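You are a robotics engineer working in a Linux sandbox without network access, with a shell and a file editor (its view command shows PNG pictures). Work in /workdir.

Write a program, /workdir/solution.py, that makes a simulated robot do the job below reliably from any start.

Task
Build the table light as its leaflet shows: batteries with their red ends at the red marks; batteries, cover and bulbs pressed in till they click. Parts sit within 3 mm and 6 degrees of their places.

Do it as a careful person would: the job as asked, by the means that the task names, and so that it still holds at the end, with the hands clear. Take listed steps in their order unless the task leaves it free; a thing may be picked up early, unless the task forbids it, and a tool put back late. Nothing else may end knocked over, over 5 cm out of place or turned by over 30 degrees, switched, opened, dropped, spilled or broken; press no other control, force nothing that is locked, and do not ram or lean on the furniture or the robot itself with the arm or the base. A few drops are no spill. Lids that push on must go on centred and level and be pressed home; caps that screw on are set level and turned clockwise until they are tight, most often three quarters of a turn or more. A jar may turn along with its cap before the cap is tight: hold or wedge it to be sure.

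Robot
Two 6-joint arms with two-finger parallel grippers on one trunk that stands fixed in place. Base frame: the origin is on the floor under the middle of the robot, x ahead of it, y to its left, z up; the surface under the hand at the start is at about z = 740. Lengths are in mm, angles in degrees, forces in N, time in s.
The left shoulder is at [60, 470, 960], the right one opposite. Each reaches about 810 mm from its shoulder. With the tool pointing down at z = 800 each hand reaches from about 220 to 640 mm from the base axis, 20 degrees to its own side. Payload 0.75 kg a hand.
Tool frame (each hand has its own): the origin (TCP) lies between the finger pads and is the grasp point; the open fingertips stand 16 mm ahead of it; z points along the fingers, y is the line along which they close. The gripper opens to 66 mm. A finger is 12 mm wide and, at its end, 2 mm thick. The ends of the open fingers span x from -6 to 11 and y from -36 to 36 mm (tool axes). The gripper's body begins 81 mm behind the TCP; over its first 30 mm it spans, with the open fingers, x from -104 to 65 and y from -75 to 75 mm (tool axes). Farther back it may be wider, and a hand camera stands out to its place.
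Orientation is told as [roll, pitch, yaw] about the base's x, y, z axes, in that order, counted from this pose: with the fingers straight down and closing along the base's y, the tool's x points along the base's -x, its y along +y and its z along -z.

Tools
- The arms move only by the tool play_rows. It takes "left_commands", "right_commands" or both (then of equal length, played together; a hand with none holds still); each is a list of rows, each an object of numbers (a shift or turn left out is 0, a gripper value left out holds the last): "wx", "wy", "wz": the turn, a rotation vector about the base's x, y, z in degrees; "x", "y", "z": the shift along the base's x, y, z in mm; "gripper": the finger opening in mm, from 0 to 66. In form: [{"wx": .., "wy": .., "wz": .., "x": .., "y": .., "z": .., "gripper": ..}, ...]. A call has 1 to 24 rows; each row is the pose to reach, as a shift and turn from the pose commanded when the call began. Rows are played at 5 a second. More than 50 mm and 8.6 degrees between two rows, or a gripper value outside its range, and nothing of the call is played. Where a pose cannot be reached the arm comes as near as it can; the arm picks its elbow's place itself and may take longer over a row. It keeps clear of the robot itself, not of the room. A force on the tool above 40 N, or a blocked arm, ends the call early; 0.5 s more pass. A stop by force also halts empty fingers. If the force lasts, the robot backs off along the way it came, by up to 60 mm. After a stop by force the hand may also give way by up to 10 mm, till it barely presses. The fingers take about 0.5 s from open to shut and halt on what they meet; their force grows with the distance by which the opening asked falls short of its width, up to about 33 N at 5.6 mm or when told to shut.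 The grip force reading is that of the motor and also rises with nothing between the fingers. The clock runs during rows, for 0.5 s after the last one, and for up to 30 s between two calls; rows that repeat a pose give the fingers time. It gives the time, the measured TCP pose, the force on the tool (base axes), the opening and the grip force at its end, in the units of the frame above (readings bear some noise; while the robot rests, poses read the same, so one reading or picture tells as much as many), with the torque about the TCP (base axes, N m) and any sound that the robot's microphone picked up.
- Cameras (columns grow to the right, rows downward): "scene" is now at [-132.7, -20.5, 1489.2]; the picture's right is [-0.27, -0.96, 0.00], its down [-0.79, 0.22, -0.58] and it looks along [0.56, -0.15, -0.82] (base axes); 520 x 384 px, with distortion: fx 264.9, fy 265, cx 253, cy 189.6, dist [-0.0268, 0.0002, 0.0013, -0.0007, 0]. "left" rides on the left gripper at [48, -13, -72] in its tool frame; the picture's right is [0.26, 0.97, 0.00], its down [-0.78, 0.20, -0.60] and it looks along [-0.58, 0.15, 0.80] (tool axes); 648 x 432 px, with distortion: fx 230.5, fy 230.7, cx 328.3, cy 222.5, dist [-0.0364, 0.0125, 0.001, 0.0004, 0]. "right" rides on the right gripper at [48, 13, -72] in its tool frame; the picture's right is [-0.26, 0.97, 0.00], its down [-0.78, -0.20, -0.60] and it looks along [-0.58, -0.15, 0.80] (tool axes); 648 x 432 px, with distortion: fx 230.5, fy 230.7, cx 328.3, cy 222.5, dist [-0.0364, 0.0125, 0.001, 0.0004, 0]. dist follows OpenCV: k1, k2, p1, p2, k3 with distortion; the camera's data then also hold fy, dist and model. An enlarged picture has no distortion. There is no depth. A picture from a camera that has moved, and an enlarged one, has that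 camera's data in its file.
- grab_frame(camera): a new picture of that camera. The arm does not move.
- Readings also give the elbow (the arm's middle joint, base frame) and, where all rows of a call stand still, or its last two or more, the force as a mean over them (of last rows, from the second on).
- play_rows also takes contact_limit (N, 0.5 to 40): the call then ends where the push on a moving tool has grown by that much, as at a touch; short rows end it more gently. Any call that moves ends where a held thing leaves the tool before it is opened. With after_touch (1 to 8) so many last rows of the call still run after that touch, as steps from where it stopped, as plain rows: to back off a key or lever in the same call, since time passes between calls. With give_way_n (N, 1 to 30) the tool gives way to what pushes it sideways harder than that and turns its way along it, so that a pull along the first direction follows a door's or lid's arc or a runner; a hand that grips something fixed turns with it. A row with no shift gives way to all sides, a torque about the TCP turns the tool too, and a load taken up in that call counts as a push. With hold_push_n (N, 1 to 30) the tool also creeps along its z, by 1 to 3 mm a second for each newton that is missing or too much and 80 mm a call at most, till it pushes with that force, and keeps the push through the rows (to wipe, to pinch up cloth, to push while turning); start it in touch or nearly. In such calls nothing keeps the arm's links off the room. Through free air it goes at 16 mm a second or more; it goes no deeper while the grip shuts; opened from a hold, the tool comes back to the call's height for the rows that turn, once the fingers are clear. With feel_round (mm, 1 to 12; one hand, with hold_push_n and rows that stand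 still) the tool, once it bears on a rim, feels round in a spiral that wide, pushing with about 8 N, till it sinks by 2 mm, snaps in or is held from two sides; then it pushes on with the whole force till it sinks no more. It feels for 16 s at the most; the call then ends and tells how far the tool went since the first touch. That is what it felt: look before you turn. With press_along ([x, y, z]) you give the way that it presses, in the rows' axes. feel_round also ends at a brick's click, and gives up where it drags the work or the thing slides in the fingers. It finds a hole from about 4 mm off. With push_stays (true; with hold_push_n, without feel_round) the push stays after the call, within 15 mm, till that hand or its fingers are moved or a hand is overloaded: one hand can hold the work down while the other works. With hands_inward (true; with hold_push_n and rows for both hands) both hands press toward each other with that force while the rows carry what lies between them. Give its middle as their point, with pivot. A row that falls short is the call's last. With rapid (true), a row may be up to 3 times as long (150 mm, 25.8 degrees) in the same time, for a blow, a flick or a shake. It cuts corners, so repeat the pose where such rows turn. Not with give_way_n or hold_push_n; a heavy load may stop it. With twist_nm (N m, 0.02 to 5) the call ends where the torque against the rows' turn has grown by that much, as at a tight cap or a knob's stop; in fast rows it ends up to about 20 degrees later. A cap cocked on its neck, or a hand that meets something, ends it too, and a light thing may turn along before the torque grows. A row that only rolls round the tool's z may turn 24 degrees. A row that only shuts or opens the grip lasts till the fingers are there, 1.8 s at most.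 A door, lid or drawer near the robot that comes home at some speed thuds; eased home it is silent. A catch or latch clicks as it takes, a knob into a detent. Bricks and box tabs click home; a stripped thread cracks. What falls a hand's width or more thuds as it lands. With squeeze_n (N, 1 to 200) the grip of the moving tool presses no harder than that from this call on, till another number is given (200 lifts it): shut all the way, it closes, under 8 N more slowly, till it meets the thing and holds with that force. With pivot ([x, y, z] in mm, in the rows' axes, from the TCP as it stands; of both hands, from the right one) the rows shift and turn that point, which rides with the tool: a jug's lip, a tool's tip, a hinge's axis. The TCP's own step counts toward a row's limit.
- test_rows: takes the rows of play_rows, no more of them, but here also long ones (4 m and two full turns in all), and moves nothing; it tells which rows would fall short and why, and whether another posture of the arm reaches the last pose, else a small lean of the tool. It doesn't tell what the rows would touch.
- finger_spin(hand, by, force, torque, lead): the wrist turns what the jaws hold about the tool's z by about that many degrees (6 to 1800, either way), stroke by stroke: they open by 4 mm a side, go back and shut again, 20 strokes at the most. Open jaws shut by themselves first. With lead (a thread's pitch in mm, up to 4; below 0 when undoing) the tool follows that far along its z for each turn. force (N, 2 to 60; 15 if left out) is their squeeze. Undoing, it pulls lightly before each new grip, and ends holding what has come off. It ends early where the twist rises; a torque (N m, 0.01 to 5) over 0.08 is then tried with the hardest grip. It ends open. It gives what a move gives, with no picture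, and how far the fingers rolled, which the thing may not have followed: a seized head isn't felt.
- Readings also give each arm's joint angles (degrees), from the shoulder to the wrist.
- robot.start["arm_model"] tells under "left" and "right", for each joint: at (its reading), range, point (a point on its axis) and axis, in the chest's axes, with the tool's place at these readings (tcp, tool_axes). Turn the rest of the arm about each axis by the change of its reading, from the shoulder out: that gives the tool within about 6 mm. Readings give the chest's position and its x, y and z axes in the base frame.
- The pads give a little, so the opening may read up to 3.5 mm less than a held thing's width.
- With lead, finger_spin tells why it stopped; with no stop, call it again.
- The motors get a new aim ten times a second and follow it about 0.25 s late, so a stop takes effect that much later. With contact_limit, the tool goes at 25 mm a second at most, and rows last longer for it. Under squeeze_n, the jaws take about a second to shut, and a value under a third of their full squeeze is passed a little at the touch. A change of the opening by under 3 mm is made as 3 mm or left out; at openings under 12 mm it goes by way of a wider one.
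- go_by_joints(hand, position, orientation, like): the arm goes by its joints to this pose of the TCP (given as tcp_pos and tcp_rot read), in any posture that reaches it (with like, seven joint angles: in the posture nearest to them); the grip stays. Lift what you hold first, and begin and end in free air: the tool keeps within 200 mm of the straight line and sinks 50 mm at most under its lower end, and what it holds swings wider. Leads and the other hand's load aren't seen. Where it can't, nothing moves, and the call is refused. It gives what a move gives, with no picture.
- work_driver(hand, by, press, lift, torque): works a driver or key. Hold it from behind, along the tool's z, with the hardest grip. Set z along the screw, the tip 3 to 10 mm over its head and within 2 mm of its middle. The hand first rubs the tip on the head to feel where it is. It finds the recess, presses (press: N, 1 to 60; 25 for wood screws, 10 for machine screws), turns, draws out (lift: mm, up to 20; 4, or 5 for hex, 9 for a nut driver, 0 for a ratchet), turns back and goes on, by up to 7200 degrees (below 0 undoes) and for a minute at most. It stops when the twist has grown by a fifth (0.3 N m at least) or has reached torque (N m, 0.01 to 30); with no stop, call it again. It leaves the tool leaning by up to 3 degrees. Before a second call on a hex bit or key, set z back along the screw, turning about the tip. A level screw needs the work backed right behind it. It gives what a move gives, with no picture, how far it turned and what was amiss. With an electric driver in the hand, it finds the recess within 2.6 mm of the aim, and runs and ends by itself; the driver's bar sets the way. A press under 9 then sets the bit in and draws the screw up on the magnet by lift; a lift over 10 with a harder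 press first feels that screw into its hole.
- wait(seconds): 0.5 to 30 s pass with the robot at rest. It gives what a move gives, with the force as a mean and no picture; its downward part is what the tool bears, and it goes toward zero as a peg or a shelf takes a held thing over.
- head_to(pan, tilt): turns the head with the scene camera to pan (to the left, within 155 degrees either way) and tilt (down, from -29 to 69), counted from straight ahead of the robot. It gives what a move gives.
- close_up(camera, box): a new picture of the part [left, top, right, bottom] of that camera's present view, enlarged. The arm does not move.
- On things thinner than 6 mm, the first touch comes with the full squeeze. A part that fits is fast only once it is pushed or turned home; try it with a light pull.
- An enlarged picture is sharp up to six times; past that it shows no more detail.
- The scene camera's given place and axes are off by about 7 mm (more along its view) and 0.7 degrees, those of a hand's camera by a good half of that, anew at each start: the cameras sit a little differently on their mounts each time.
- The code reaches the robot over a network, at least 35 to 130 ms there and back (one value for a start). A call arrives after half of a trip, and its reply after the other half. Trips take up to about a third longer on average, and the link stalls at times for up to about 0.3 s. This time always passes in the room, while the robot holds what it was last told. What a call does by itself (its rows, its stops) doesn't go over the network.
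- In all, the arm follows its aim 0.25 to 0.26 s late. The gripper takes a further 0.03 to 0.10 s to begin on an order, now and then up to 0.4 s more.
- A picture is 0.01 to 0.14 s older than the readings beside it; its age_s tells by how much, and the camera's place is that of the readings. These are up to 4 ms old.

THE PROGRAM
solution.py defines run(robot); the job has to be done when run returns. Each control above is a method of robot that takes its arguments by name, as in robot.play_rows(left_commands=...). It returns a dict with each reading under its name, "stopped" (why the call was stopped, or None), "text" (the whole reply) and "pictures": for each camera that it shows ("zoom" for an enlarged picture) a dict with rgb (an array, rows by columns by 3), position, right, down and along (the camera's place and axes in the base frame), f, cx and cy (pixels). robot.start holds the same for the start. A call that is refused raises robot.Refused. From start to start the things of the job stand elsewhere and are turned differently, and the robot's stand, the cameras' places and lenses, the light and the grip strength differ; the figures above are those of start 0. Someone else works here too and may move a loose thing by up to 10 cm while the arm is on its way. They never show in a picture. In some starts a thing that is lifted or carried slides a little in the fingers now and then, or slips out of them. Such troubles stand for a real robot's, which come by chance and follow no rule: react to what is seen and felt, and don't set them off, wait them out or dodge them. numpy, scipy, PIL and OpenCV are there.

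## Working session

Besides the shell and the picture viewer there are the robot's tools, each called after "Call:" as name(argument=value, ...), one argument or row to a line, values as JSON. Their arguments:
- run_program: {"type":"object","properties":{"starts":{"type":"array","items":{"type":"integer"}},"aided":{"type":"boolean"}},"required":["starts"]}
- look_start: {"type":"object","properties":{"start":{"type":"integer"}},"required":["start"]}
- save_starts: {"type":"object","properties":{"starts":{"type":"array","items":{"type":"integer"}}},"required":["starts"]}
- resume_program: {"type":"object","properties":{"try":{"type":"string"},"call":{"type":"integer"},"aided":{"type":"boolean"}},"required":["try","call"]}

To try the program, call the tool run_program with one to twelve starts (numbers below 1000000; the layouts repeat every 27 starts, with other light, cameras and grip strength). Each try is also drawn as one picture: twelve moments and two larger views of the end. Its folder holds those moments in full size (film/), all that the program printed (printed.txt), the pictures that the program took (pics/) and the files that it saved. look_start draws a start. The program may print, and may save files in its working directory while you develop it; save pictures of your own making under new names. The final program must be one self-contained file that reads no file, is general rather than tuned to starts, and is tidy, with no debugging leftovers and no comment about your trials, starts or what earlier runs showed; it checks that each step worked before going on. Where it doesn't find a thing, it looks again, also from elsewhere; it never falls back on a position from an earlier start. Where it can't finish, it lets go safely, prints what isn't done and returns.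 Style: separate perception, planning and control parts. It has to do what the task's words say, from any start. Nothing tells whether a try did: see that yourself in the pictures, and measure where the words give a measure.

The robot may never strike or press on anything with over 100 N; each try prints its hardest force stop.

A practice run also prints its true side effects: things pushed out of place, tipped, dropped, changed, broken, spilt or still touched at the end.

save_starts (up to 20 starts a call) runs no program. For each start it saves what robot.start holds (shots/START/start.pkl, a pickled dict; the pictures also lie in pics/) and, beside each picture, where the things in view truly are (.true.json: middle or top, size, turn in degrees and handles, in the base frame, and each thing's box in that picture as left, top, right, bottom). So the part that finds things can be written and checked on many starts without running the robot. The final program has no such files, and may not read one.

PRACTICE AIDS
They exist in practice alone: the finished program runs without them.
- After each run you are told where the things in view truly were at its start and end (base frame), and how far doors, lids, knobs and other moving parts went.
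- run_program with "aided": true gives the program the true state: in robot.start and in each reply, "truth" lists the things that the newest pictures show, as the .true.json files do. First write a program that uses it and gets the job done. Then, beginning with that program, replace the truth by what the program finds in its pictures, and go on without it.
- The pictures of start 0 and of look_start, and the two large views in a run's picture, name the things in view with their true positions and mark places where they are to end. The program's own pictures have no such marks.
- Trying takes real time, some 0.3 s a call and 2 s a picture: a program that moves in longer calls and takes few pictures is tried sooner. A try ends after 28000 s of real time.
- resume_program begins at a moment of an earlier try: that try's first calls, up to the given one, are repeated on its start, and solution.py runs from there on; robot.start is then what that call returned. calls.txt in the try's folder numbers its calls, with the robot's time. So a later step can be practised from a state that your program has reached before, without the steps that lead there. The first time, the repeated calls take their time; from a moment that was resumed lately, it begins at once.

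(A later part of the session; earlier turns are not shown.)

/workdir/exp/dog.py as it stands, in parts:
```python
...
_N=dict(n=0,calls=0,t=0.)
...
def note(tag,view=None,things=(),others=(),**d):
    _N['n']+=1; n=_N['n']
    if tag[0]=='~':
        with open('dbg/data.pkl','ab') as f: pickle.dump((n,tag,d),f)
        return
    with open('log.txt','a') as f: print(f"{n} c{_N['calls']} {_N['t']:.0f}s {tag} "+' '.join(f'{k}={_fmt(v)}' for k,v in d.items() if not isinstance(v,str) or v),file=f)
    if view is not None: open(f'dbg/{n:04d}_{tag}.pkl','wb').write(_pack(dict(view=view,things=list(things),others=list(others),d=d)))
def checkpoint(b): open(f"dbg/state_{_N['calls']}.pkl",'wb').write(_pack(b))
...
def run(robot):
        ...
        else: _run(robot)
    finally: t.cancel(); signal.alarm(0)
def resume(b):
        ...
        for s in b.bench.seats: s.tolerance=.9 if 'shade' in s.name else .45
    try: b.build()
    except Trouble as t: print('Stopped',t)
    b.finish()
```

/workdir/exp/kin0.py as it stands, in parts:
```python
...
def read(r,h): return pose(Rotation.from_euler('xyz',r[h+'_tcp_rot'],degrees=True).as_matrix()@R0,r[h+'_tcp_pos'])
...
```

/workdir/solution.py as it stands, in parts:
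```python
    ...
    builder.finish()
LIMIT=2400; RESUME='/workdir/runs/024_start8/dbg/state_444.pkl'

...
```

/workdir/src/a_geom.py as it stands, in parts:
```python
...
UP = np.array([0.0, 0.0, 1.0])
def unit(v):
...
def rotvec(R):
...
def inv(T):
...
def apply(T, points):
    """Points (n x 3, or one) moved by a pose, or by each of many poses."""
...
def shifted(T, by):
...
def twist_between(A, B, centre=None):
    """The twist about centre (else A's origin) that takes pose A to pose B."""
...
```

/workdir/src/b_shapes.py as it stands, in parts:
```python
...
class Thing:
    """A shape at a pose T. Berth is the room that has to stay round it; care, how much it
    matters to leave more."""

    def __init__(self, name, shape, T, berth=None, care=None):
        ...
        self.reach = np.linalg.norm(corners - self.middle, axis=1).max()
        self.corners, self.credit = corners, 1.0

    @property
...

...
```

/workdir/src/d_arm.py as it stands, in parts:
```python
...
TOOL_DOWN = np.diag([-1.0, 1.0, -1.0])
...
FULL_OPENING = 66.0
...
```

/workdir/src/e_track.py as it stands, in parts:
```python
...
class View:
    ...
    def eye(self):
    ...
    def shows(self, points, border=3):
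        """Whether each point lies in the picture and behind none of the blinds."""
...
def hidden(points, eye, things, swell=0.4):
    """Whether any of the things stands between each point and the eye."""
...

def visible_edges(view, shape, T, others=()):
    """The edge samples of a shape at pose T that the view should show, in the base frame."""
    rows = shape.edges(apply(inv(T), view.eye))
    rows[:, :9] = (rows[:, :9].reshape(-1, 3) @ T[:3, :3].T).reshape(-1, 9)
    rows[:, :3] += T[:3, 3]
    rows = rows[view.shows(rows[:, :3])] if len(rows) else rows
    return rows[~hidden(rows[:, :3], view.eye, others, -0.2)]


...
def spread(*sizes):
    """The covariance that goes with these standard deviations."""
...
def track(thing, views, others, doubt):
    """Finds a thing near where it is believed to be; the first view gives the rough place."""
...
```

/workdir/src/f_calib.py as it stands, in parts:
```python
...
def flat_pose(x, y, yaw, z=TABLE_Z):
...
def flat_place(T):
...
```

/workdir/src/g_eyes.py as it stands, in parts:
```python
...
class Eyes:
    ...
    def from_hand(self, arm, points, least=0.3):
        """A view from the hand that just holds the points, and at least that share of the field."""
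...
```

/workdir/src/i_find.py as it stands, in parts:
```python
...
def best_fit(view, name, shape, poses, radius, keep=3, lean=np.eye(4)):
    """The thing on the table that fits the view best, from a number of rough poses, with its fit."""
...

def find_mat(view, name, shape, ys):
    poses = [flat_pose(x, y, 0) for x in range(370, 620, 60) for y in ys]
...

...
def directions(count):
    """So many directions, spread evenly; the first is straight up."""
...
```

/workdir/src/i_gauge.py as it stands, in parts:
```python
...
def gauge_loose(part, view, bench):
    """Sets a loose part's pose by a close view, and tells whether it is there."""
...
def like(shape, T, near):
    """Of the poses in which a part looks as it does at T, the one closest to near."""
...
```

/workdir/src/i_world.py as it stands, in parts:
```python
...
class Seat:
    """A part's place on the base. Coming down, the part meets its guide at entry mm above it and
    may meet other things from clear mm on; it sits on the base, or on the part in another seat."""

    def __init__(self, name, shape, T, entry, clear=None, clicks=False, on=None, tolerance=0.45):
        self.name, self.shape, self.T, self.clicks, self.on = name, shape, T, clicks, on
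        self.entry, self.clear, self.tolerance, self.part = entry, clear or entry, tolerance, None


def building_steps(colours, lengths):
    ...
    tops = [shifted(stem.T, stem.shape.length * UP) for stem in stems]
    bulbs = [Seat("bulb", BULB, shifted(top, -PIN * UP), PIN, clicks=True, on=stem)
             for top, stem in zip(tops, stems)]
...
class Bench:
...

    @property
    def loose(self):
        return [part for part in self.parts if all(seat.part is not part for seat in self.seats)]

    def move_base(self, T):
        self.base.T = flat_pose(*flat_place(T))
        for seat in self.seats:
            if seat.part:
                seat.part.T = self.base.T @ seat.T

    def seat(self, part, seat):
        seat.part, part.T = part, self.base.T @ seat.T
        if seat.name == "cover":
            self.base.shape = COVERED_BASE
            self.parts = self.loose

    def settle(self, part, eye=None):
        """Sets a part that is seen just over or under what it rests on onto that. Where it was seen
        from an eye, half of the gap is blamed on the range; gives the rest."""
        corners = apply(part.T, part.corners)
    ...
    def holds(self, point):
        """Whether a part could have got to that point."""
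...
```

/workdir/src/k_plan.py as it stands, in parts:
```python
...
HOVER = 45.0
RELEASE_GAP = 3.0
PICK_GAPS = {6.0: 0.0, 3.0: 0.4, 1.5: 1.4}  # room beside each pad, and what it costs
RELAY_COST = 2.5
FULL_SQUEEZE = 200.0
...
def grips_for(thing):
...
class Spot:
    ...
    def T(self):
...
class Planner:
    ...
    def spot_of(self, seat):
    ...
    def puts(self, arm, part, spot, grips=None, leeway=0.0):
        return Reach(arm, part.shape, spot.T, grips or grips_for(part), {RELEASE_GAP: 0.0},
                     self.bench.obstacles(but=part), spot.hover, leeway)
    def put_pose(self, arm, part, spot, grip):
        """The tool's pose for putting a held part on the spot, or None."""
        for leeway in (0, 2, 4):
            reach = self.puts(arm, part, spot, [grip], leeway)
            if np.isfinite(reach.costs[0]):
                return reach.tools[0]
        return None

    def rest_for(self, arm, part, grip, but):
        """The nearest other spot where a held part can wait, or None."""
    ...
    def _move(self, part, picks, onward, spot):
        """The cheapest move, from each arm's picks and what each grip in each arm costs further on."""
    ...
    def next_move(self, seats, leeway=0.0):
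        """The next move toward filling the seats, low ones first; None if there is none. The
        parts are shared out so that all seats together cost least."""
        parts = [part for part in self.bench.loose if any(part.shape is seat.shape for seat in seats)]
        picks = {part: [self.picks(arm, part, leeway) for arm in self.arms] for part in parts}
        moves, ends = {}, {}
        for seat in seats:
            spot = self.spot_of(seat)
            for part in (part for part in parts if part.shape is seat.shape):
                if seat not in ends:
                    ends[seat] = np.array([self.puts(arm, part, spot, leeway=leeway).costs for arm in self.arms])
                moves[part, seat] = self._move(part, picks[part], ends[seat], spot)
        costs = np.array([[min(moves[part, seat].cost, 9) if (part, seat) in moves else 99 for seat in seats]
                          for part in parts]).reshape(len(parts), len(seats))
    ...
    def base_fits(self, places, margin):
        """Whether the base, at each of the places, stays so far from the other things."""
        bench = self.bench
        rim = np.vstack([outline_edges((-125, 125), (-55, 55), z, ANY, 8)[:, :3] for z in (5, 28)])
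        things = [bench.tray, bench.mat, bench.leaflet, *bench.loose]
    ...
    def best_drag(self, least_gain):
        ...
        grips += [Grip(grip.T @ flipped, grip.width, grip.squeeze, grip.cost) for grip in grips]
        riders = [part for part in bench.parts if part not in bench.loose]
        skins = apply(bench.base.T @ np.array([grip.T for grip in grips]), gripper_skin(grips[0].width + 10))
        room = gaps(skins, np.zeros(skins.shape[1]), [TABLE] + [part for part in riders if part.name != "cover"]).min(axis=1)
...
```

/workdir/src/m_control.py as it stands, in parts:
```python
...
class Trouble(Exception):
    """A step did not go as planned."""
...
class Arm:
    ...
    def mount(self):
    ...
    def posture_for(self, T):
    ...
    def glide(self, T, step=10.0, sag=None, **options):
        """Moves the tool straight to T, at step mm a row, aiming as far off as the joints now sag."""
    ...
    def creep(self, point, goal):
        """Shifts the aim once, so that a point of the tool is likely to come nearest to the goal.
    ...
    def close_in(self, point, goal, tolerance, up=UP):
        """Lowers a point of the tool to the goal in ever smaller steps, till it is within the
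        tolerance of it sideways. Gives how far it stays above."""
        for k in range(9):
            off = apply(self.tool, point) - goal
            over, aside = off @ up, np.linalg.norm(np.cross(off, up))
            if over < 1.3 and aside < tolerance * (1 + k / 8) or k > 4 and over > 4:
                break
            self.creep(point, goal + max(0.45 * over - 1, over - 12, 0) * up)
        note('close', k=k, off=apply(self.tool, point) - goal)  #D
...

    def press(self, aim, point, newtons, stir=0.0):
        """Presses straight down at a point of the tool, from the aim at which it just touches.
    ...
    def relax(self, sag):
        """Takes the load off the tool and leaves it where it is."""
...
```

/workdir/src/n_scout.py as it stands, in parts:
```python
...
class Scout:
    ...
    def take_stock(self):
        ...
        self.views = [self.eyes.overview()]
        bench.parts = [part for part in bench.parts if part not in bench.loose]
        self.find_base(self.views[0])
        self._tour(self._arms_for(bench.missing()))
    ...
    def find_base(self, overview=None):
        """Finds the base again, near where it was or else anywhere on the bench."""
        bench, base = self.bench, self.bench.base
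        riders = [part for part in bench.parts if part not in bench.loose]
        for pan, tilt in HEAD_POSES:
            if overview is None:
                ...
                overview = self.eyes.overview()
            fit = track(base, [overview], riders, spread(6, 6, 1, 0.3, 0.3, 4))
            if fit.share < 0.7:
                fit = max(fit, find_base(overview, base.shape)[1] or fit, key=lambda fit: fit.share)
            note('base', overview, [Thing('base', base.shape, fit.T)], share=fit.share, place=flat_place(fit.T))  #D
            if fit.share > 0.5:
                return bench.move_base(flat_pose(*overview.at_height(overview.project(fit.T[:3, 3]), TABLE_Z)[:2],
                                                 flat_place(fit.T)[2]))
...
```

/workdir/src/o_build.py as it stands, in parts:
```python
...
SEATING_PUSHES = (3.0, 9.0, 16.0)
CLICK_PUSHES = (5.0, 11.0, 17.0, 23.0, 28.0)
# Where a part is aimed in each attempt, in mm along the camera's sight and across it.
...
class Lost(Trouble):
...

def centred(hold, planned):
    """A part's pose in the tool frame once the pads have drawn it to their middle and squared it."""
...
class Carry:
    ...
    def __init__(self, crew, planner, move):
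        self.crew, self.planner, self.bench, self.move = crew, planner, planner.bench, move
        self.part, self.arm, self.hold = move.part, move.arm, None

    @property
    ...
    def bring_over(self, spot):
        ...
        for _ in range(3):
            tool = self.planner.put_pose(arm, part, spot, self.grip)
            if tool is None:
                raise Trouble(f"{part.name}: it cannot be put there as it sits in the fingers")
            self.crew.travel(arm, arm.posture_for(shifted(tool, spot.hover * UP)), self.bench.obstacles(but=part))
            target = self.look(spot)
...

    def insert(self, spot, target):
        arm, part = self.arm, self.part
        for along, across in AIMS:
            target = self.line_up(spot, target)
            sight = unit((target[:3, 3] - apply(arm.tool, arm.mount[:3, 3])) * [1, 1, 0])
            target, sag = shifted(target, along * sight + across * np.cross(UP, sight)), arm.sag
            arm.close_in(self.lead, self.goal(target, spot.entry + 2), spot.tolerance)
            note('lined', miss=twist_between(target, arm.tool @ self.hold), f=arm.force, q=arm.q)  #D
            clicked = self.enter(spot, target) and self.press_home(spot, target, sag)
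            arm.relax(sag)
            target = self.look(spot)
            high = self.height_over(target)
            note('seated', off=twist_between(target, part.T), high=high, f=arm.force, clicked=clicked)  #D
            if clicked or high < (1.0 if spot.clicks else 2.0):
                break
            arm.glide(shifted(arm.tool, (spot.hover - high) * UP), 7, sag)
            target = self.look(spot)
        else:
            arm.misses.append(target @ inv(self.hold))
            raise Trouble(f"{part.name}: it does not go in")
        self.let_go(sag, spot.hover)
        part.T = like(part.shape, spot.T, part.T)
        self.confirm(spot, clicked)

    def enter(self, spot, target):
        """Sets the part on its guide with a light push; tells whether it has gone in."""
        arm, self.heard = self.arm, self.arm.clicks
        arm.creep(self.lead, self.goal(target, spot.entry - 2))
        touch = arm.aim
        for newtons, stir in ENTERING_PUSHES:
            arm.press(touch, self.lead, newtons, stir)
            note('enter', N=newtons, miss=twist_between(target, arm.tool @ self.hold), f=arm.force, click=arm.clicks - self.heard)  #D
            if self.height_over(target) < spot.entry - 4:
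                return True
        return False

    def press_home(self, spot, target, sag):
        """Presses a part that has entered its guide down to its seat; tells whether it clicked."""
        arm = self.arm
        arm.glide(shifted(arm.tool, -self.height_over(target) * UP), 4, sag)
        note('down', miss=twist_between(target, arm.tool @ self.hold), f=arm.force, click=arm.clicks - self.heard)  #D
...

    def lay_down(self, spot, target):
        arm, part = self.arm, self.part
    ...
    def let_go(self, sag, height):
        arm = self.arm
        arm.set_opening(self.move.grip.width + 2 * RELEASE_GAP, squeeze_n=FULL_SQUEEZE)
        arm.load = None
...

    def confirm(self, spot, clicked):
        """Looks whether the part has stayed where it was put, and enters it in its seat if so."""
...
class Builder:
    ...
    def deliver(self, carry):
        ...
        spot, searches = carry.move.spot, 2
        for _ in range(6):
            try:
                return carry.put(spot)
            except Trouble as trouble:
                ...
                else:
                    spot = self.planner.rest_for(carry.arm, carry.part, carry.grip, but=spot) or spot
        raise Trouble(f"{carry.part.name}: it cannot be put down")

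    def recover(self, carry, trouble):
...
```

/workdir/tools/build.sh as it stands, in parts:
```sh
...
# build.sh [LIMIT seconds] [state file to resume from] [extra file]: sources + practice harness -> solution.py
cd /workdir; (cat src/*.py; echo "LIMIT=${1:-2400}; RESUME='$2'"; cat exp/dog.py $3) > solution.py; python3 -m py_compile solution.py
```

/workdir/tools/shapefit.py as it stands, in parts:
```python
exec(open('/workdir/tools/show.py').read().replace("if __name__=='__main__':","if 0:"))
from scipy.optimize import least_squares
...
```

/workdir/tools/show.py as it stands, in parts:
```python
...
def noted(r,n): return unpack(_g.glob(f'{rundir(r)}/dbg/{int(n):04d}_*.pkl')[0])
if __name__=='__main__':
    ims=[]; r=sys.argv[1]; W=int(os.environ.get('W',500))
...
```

```bash
cd /workdir && cat > /tmp/e.py <<'E'
exec(open('tools/sub.py').read())
sub('src/b_shapes.py',
("        self.corners, self.credit = corners, 1.0\n","        self.corners, self.credit, self.misfits = corners, 1.0, set()\n"),
('''    """A shape at a pose T. Berth is the room that has to stay round it; care, how much it
    matters to leave more."""''','''    """A shape at a pose T. Berth is the room that has to stay round it; care, how much it
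    matters to leave more; misfits, the ranks of the seats in which it would not click."""'''))
sub('src/e_track.py',
('''def visible_edges(view, shape, T, others=()):
    """The edge samples of a shape at pose T that the view should show, in the base frame."""
    rows = shape.edges(apply(inv(T), view.eye))
    rows[:, :9] = (rows[:, :9].reshape(-1, 3) @ T[:3, :3].T).reshape(-1, 9)
    rows[:, :3] += T[:3, 3]
    rows = rows[view.shows(rows[:, :3])] if len(rows) else rows
    return rows[~hidden(rows[:, :3], view.eye, others, -0.2)]
''','''def edges_from(eye, shape, T, others):
    """The edge samples of a shape at pose T that the others do not hide from the eye."""
    rows = shape.edges(apply(inv(T), eye))
    rows[:, :9] = (rows[:, :9].reshape(-1, 3) @ T[:3, :3].T).reshape(-1, 9)
    rows[:, :3] += T[:3, 3]
    return rows[~hidden(rows[:, :3], eye, others, -0.2)]


def visible_edges(view, shape, T, others=()):
    rows = edges_from(view.eye, shape, T, others)
    return rows[view.shows(rows[:, :3])] if len(rows) else rows


class Joined:
    """The shape of things that move as one, in the frame of the first."""

    def __init__(self, things):
        self.things = [Thing(thing.name, thing.shape, inv(things[0].T) @ thing.T) for thing in things]
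        self.solids = things[0].shape.solids

    def edges(self, eye):
        return np.vstack([edges_from(eye, thing.shape, thing.T, [other for other in self.things if other is not thing])
                          [::1 if thing is self.things[0] else 3] for thing in self.things])
'''))
sub('src/i_world.py',
('''    may meet other things from clear mm on; it sits on the base, or on the part in another seat."""

    def __init__(self, name, shape, T, entry, clear=None, clicks=False, on=None, tolerance=0.45):
        self.name, self.shape, self.T, self.clicks, self.on = name, shape, T, clicks, on
''','''    may meet other things from clear mm on; it sits on the base, or on the part in another seat.
    Seats of a higher rank are tried first."""

    def __init__(self, name, shape, T, entry, clear=None, clicks=False, on=None, tolerance=0.45, rank=0):
        self.name, self.shape, self.T, self.clicks, self.on, self.rank = name, shape, T, clicks, on, rank
'''),
("PIN, clicks=True, on=stem)","PIN, clicks=True, on=stem, rank=stem.shape.length)"),
('''    def move_base(self, T):''','''    @property
    def riders(self):
        return [part for part in self.parts if part not in self.loose]

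    def free_seats(self, part):
        return [seat for seat in self.seats if seat.part is None and seat.shape is part.shape]

    def seats_for(self, part):
        """The free seats in which the part is to be tried next."""
        seats = [seat for seat in self.free_seats(part) if seat.rank not in part.misfits]
        return [seat for seat in seats if seat.rank == max(other.rank for other in seats)]

    def belongs(self, part, seat):
        """Whether the part must be one for a seat of this rank, as there is no other choice left."""
        ranks = np.array([each.rank for each in self.free_seats(part)])
        refused = sum(other.shape is part.shape and seat.rank in other.misfits for other in self.loose)
        return ranks.min() == seat.rank or len(ranks) - refused <= (ranks == seat.rank).sum()

    def move_base(self, T):'''))
sub('src/k_plan.py',
("RELEASE_GAP = 3.0\n",""),
("RELAY_COST = 2.5","PUT_GAPS = {7.0: 0.0, 3.0: 0.3}\nRELAY_COST = 2.5"),
("grips or grips_for(part), {RELEASE_GAP: 0.0},","grips or grips_for(part), PUT_GAPS,"),
('''        """The tool's pose for putting a held part on the spot, or None."""
        for leeway in (0, 2, 4):
            reach = self.puts(arm, part, spot, [grip], leeway)
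            if np.isfinite(reach.costs[0]):
                return reach.tools[0]
        return None
''','''        """The tool's pose and its opening for putting a held part on the spot, or None."""
        for leeway in (0, 2, 4):
            reach = self.puts(arm, part, spot, [grip], leeway)
            if np.isfinite(reach.costs[0]):
                return reach.tools[0], reach.openings[0]
        return None

    def seat_for(self, arm, part, grip):
        """The spot of the next seat to try a held part in, or None if this grip reaches none.
        The seat that is hardest for other grips is taken first."""
        spots = [self.spot_of(seat) for seat in self.bench.seats_for(part)]
        spots = [spot for spot in spots if self.puts(arm, part, spot, [grip], 1.0).costs[0] < 1.5 * RELAY_COST]
        return max(spots, key=lambda spot: np.minimum(self.puts(arm, part, spot).costs, 4).sum(), default=None)
'''),
('''        parts = [part for part in self.bench.loose if any(part.shape is seat.shape for seat in seats)]
        picks = {part: [self.picks(arm, part, leeway) for arm in self.arms] for part in parts}
        moves, ends = {}, {}
        for seat in seats:
            spot = self.spot_of(seat)
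            for part in (part for part in parts if part.shape is seat.shape):
                if seat not in ends:
                    ends[seat] = np.array([self.puts(arm, part, spot, leeway=leeway).costs for arm in self.arms])
                moves[part, seat] = self._move(part, picks[part], ends[seat], spot)
''','''        ranks, ends = sorted({seat.rank for seat in seats}), {}
        for seat in seats:
            for part in [part for part in self.bench.loose if part.shape is seat.shape][:1]:
                ends[seat] = np.array([self.puts(arm, part, self.spot_of(seat), leeway=leeway).costs
                                       for arm in self.arms])
        later = sum(np.min([np.minimum(ends[seat], 3.5) for seat in ends if seat.rank == rank] or [0], axis=0)
                    for rank in ranks[:-1])
        ends = {seat: cost + 0.3 * later for seat, cost in ends.items() if seat.rank == ranks[-1]}
        seats = list(ends)
        parts = [part for part in self.bench.loose if set(self.bench.seats_for(part)) & set(seats)]
        picks = {part: [self.picks(arm, part, leeway) for arm in self.arms] for part in parts}
        moves = {(part, seat): self._move(part, picks[part], ends[seat], self.spot_of(seat))
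                 for part in parts for seat in seats if part.shape is seat.shape}
'''),
("        riders = [part for part in bench.parts if part not in bench.loose]\n        skins","        riders = bench.riders\n        skins"))
sub('src/m_control.py',
('''        tolerance of it sideways. Gives how far it stays above."""
        for k in range(9):
            off = apply(self.tool, point) - goal
            over, aside = off @ up, np.linalg.norm(np.cross(off, up))
            if over < 1.3 and aside < tolerance * (1 + k / 8) or k > 4 and over > 4:
                break
''','''        tolerance of it sideways or is held up. Gives how far it stays above."""
        free, over = self.force @ up, np.inf
        for k in range(9):
            off, before = apply(self.tool, point) - goal, over
            over, aside = off @ up, np.linalg.norm(np.cross(off, up))
            held_up = self.force @ up - free > 6 and before - over < 1.5
            if over < 1.3 and aside < tolerance * (1 + k / 8) or held_up or k > 5 and over > 4:
                break
'''),
('''    def press(self, aim''','''    def lowered(self, aim, by):
        return aim + self.posture_for(shifted(self.tool, -by * UP)) - self.q

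    def press(self, aim'''))
sub('src/n_scout.py',
('''        bench, base = self.bench, self.bench.base
        riders = [part for part in bench.parts if part not in bench.loose]
''','''        bench = self.bench
'''),
('''            fit = track(base, [overview], riders, spread(6, 6, 1, 0.3, 0.3, 4))
            if fit.share < 0.7:
                fit = max(fit, find_base(overview, base.shape)[1] or fit, key=lambda fit: fit.share)
            note('base', overview, [Thing('base', base.shape, fit.T)], share=fit.share, place=flat_place(fit.T))  #D
            if fit.share > 0.5:
''','''            fit = refind_base(overview, Joined([bench.base, *bench.riders]), bench.base.T)
            note('base', overview, [Thing('base', Joined([bench.base, *bench.riders]), fit.T)], share=fit.share, place=flat_place(fit.T)) if fit else None  #D
            if fit:
'''),
("        bench.parts = [part for part in bench.parts if part not in bench.loose]\n        self.find_base","        bench.parts = bench.riders\n        self.find_base"))
sub('src/i_find.py',
('''def find_mat(''','''def refind_base(view, shape, T):
    """The fit of the base near the pose T where it was, else anywhere; None if it does not show."""
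    x, y, yaw = flat_place(T)
    searches = [lambda: best_fit(view, "base", shape, [flat_pose(x, y, yaw + turn) for turn in (0, -7, 7)], 30, 2),
                lambda: find_base(view, shape),
                lambda: best_fit(view, "base", shape, [flat_pose(x + dx, y + dy, yaw + turn) for dx in (-50, 50)
                                                       for dy in (-50, 50) for turn in (-18, -9, 0, 9, 18)], 70)]
    fits = []
    for search in searches:
        fits += filter(None, search()[1:])
        if any(fit.share > 0.7 for fit in fits):
            break
    return max(fits, key=lambda fit: fit.share, default=None)


def find_mat('''))
sub('src/o_build.py',
("CLICK_PUSHES = (5.0, 11.0, 17.0, 23.0, 28.0)","CLICK_PUSHES = (6.0, 13.0, 20.0, 24.0, 28.0)"),
('''def centred(''','''class Misfit(Trouble):
    """A part goes home in a seat, but does not click there."""


def centred('''),
("        self.part, self.arm, self.hold = move.part, move.arm, None\n","        self.part, self.arm, self.hold, self.release = move.part, move.arm, None, FULL_OPENING\n"),
('''            tool = self.planner.put_pose(arm, part, spot, self.grip)
            if tool is None:
                raise Trouble(f"{part.name}: it cannot be put there as it sits in the fingers")
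''','''            plan = self.planner.put_pose(arm, part, spot, self.grip)
            if plan is None:
                raise Trouble(f"{part.name}: it cannot be put there as it sits in the fingers")
            tool, self.release = plan
'''),
("arm.set_opening(self.move.grip.width + 2 * RELEASE_GAP, squeeze_n","arm.set_opening(self.release, squeeze_n"))
s=open('src/o_build.py').read()
a=s.index("    def insert(self"); b=s.index("    def lay_down(")
s=s[:a]+'''    def insert(self, spot, target):
        arm, part, mute = self.arm, self.part, 0
        for along, across in AIMS:
            target = self.line_up(spot, target)
            sight = unit((target[:3, 3] - apply(arm.tool, arm.mount[:3, 3])) * [1, 1, 0])
            target, sag = shifted(target, along * sight + across * np.cross(UP, sight)), arm.sag
            arm.close_in(self.lead, self.goal(target, spot.entry + 2), spot.tolerance)
            note('lined', miss=twist_between(target, arm.tool @ self.hold), f=arm.force, q=arm.q)  #D
            sure = not spot.clicks or self.bench.belongs(part, spot.seat)
            clicked = self.push_in(spot, target, sure)
            arm.relax(sag)
            if clicked:
                break
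            target = self.look(spot)
            home = self.is_home(spot, target)
            note('seated', off=twist_between(target, part.T), home=home, f=arm.force)  #D
            mute += home
            if home and (not spot.clicks or sure and mute > 1 or self.is_fast(spot, sag)):
                break
            arm.glide(shifted(arm.tool, (spot.hover - self.height_over(target)) * UP), 7, sag)
            if home and not sure:
                part.misfits.add(spot.seat.rank)
                raise Misfit(f"{part.name}: no click here, so it is tried elsewhere")
            target = self.look(spot)
        else:
            arm.misses.append(target @ inv(self.hold))
            raise Trouble(f"{part.name}: it does not go in")
        self.let_go(sag, spot.hover)
        part.T = like(part.shape, spot.T, part.T)
        if not clicked:
            self.confirm(spot)
        if spot.seat:
            self.bench.seat(part, spot.seat)

    def push_in(self, spot, target, sure):
        """Sets the part on its guide with a light push and, if it enters, presses it home; tells
        whether it clicked. Unless it surely belongs here, it is not forced once it is down."""
        arm, heard = self.arm, self.arm.clicks
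        arm.creep(self.lead, self.goal(target, spot.entry - 2))
        touch = arm.aim
        for newtons, stir in ENTERING_PUSHES:
            arm.press(touch, self.lead, newtons, stir)
            note('enter', N=newtons, miss=twist_between(target, arm.tool @ self.hold), f=arm.force, click=arm.clicks - heard)  #D
            if self.height_over(target) < spot.entry - 3 or arm.clicks > heard:
                break
        else:
            return False
        touch = arm.lowered(touch, spot.entry - 2 - 2 * spot.clicks)
        for newtons in CLICK_PUSHES if spot.clicks else SEATING_PUSHES:
            if arm.clicks > heard:
                break
            with suppress(Trouble):
                arm.press(touch, self.lead, newtons)
            note('press', N=newtons, miss=twist_between(target, arm.tool @ self.hold), f=arm.force, click=arm.clicks - heard, w=arm.width)  #D
            down = self.height_over(target) < 0.9
            if arm.astray or down and (not spot.clicks or not sure and newtons >= 20):
                break
        return spot.clicks and arm.clicks > heard

    def is_home(self, spot, target):
        off = apply(self.arm.tool, self.lead) - self.goal(target, 0)
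        return off[2] < (1.7 if spot.clicks else 2.0) and np.hypot(*off[:2]) < 6.5

    def is_fast(self, spot, sag):
        """Tries a part that is home with a light pull, and sets it back if it holds."""
        arm, down = self.arm, self.arm.tool
        arm.glide(shifted(down, 8 * UP), 4, sag)
        high = self.height_over(self.look(spot))
        note('pulled', high=high, f=arm.force, up=(arm.tool - down)[2, 3])  #D
        if high < 2.5:
            arm.glide(shifted(down, -2 * UP), 4, sag)
            arm.relax(sag)
        return high < 2.5

'''+s[b:]
a=s.index("    def confirm(self"); b=s.index("\n\n# =====",a)
s=s[:a]+'''    def confirm(self, spot):
        """Looks whether the part has stayed where it was put."""
        part, bench = self.part, self.bench
        view = self.crew.eyes.from_hand(self.arm, part.centre + (part.reach + 25) * directions(30), 0.5)
        target = self.sight(spot, view)
        if not gauge_loose(part, view, bench):
            raise Lost(part, "it did not stay where it was put")
        off = twist_between(like(part.shape, target, part.T), part.T)
        note('stayed', off=off)  #D
        if np.linalg.norm(off[:3]) > 4.5 or np.linalg.norm(off[3:]) > 7:
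            raise Trouble(f"{part.name}: it sits askew")
        part.T = like(part.shape, spot.T, part.T)
'''+s[b:]
s=s.replace('''        for _ in range(6):
            try:
                return carry.put(spot)''','''        for _ in range(8):
            try:
                return carry.put(spot)''').replace('''                else:
                    spot = self.planner.rest_for(carry.arm, carry.part, carry.grip, but=spot) or spot
''','''                else:
                    held = carry.arm, carry.part, carry.grip
                    spot = (isinstance(trouble, Misfit) and self.planner.seat_for(*held)
                            or self.planner.rest_for(*held, but=spot) or spot)
''')
open('src/o_build.py','w').write(s)
sub('exp/dog.py',
("    try: b.build()\n","""    for t in [*b.bench.parts,b.bench.base]:
        t.__dict__.setdefault('misfits',set())
    for s in b.bench.seats: s.rank=s.on.shape.length if s.name=='bulb' else 0
    try: b.build()
"""),
("    _N['n']+=1; n=_N['n']\n","""    _N['n']+=1; n=_N['n']
    if tag=='TROUBLE' and 'no click here' not in d['why']:
        _N['bad']=_N.get('bad',0)+1
        if _N['bad']>MAXBAD: open('log.txt','a').write(f"GIVE UP {d}\\n"); raise KeyboardInterrupt('too many troubles')
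"""),
("    finally: t.cancel()","    except KeyboardInterrupt as e: print(e)\n    finally: t.cancel()"))
E
python3 /tmp/e.py && sed -i 's/echo "LIMIT=${1:-2400}; /echo "MAXBAD=${MAXBAD:-6}; LIMIT=${1:-2400}; /' tools/build.sh && cat > /tmp/t.py <<'E'
exec(open('/workdir/tools/show.py').read().replace("__name__=='__main__'","False"))
b=unpack(rundir('024')+'/dbg/state_444.pkl'); B=b.bench
for t in B.parts: t.misfits=set()
for s in B.seats: s.rank=s.on.shape.length if s.name=='bulb' else 0
t=time.time(); m=b.planner.next_move([s for s in B.seats if s.name=='bulb']); print(time.time()-t,m.cost,m.part.centre,m.spot.T[:3,3],m.arm.hand,rotvec(TOOL_DOWN@m.grip.T[:3,:3]),B.belongs(m.part,m.spot.seat))
m.part.misfits.add(100.); t=time.time(); sp=b.planner.seat_for(m.arm,m.part,m.grip); print(time.time()-t,sp and sp.T[:3,3])
m.part.misfits.add(80.); sp=b.planner.seat_for(m.arm,m.part,m.grip); print(sp and sp.T[:3,3], sp and B.belongs(m.part,sp.seat))
for n in (37,125,126,158):
    v=noted('025',n)['view']; t=time.time(); f=refind_base(v,Joined([B.base,*B.riders]),B.base.T); print(n,time.time()-t,f and (f.share,f.count,flat_place(f.T)))
E
python3 /tmp/t.py && MAXBAD=3 tools/build.sh 1500 /workdir/runs/024_start8/dbg/state_444.pkl
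```

```text
4.361597061157227 1.0679264565187168 [505.7  418.78 755.17] [363.45  -5.48 844.  ] left [  0. -55.   0.] False
0.7246935367584229 [315.62 -20.04 824.  ]
[267.79 -34.61 804.  ] True
37 0.39321231842041016 (0.7278225806451613, 496, array([ 358.65,   20.79, -163.23]))
125 0.3815481662750244 (0.7195121951219512, 492, array([ 356.55,    9.82, -168.05]))
126 0.3863065242767334 (0.7244897959183674, 490, array([ 356.32,    7.84, -168.13]))
158 0.4158940315246582 (0.7836734693877551, 490, array([ 349.47,   -3.05, -173.79]))
```

```bash
cd /workdir && ls runs | tail -5 && wc -l src/*.py && tail -20 solution.py
```

```text
021_start8
022_start8
023_start8
024_start8
025_start8
    69 src/a_geom.py
   207 src/b_shapes.py
    83 src/c_things.py
   139 src/d_arm.py
   242 src/e_track.py
   125 src/f_calib.py
    99 src/g_eyes.py
   141 src/h_paint.py
   311 src/i_find.py
    64 src/i_gauge.py
   117 src/i_world.py
   138 src/j_room.py
   403 src/k_plan.py
   200 src/m_control.py
   261 src/n_scout.py
   428 src/o_build.py
  3027 total
    except Exception as e: print('no alarm',e)
    def die(): print('watchdog kill'); sys.stdout.flush(); os._exit(3)
    t=threading.Timer(LIMIT+30,die); t.daemon=True; t.start(); _N['robot']=robot=_Rec(robot)
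    try:
        if RESUME:
            b=_unpack(RESUME); _N['calls']=int(RESUME.split('_')[-1][:-4]); resume(b)
        else: _run(robot)
    except KeyboardInterrupt as e: print(e)
    finally: t.cancel(); signal.alarm(0)
def resume(b):
    if not hasattr(b,'bench'):
        b.bench=b.scout.bench; b.planner.base_weighed=None
        for a in b.crew.arms: a.misses=[]; a.astray=False
        for s in b.bench.seats: s.tolerance=.9 if 'shade' in s.name else .45
    for t in [*b.bench.parts,b.bench.base]:
        t.__dict__.setdefault('misfits',set())
    for s in b.bench.seats: s.rank=s.on.shape.length if s.name=='bulb' else 0
    try: b.build()
    except Trouble as t: print('Stopped',t)
    b.finish()
```

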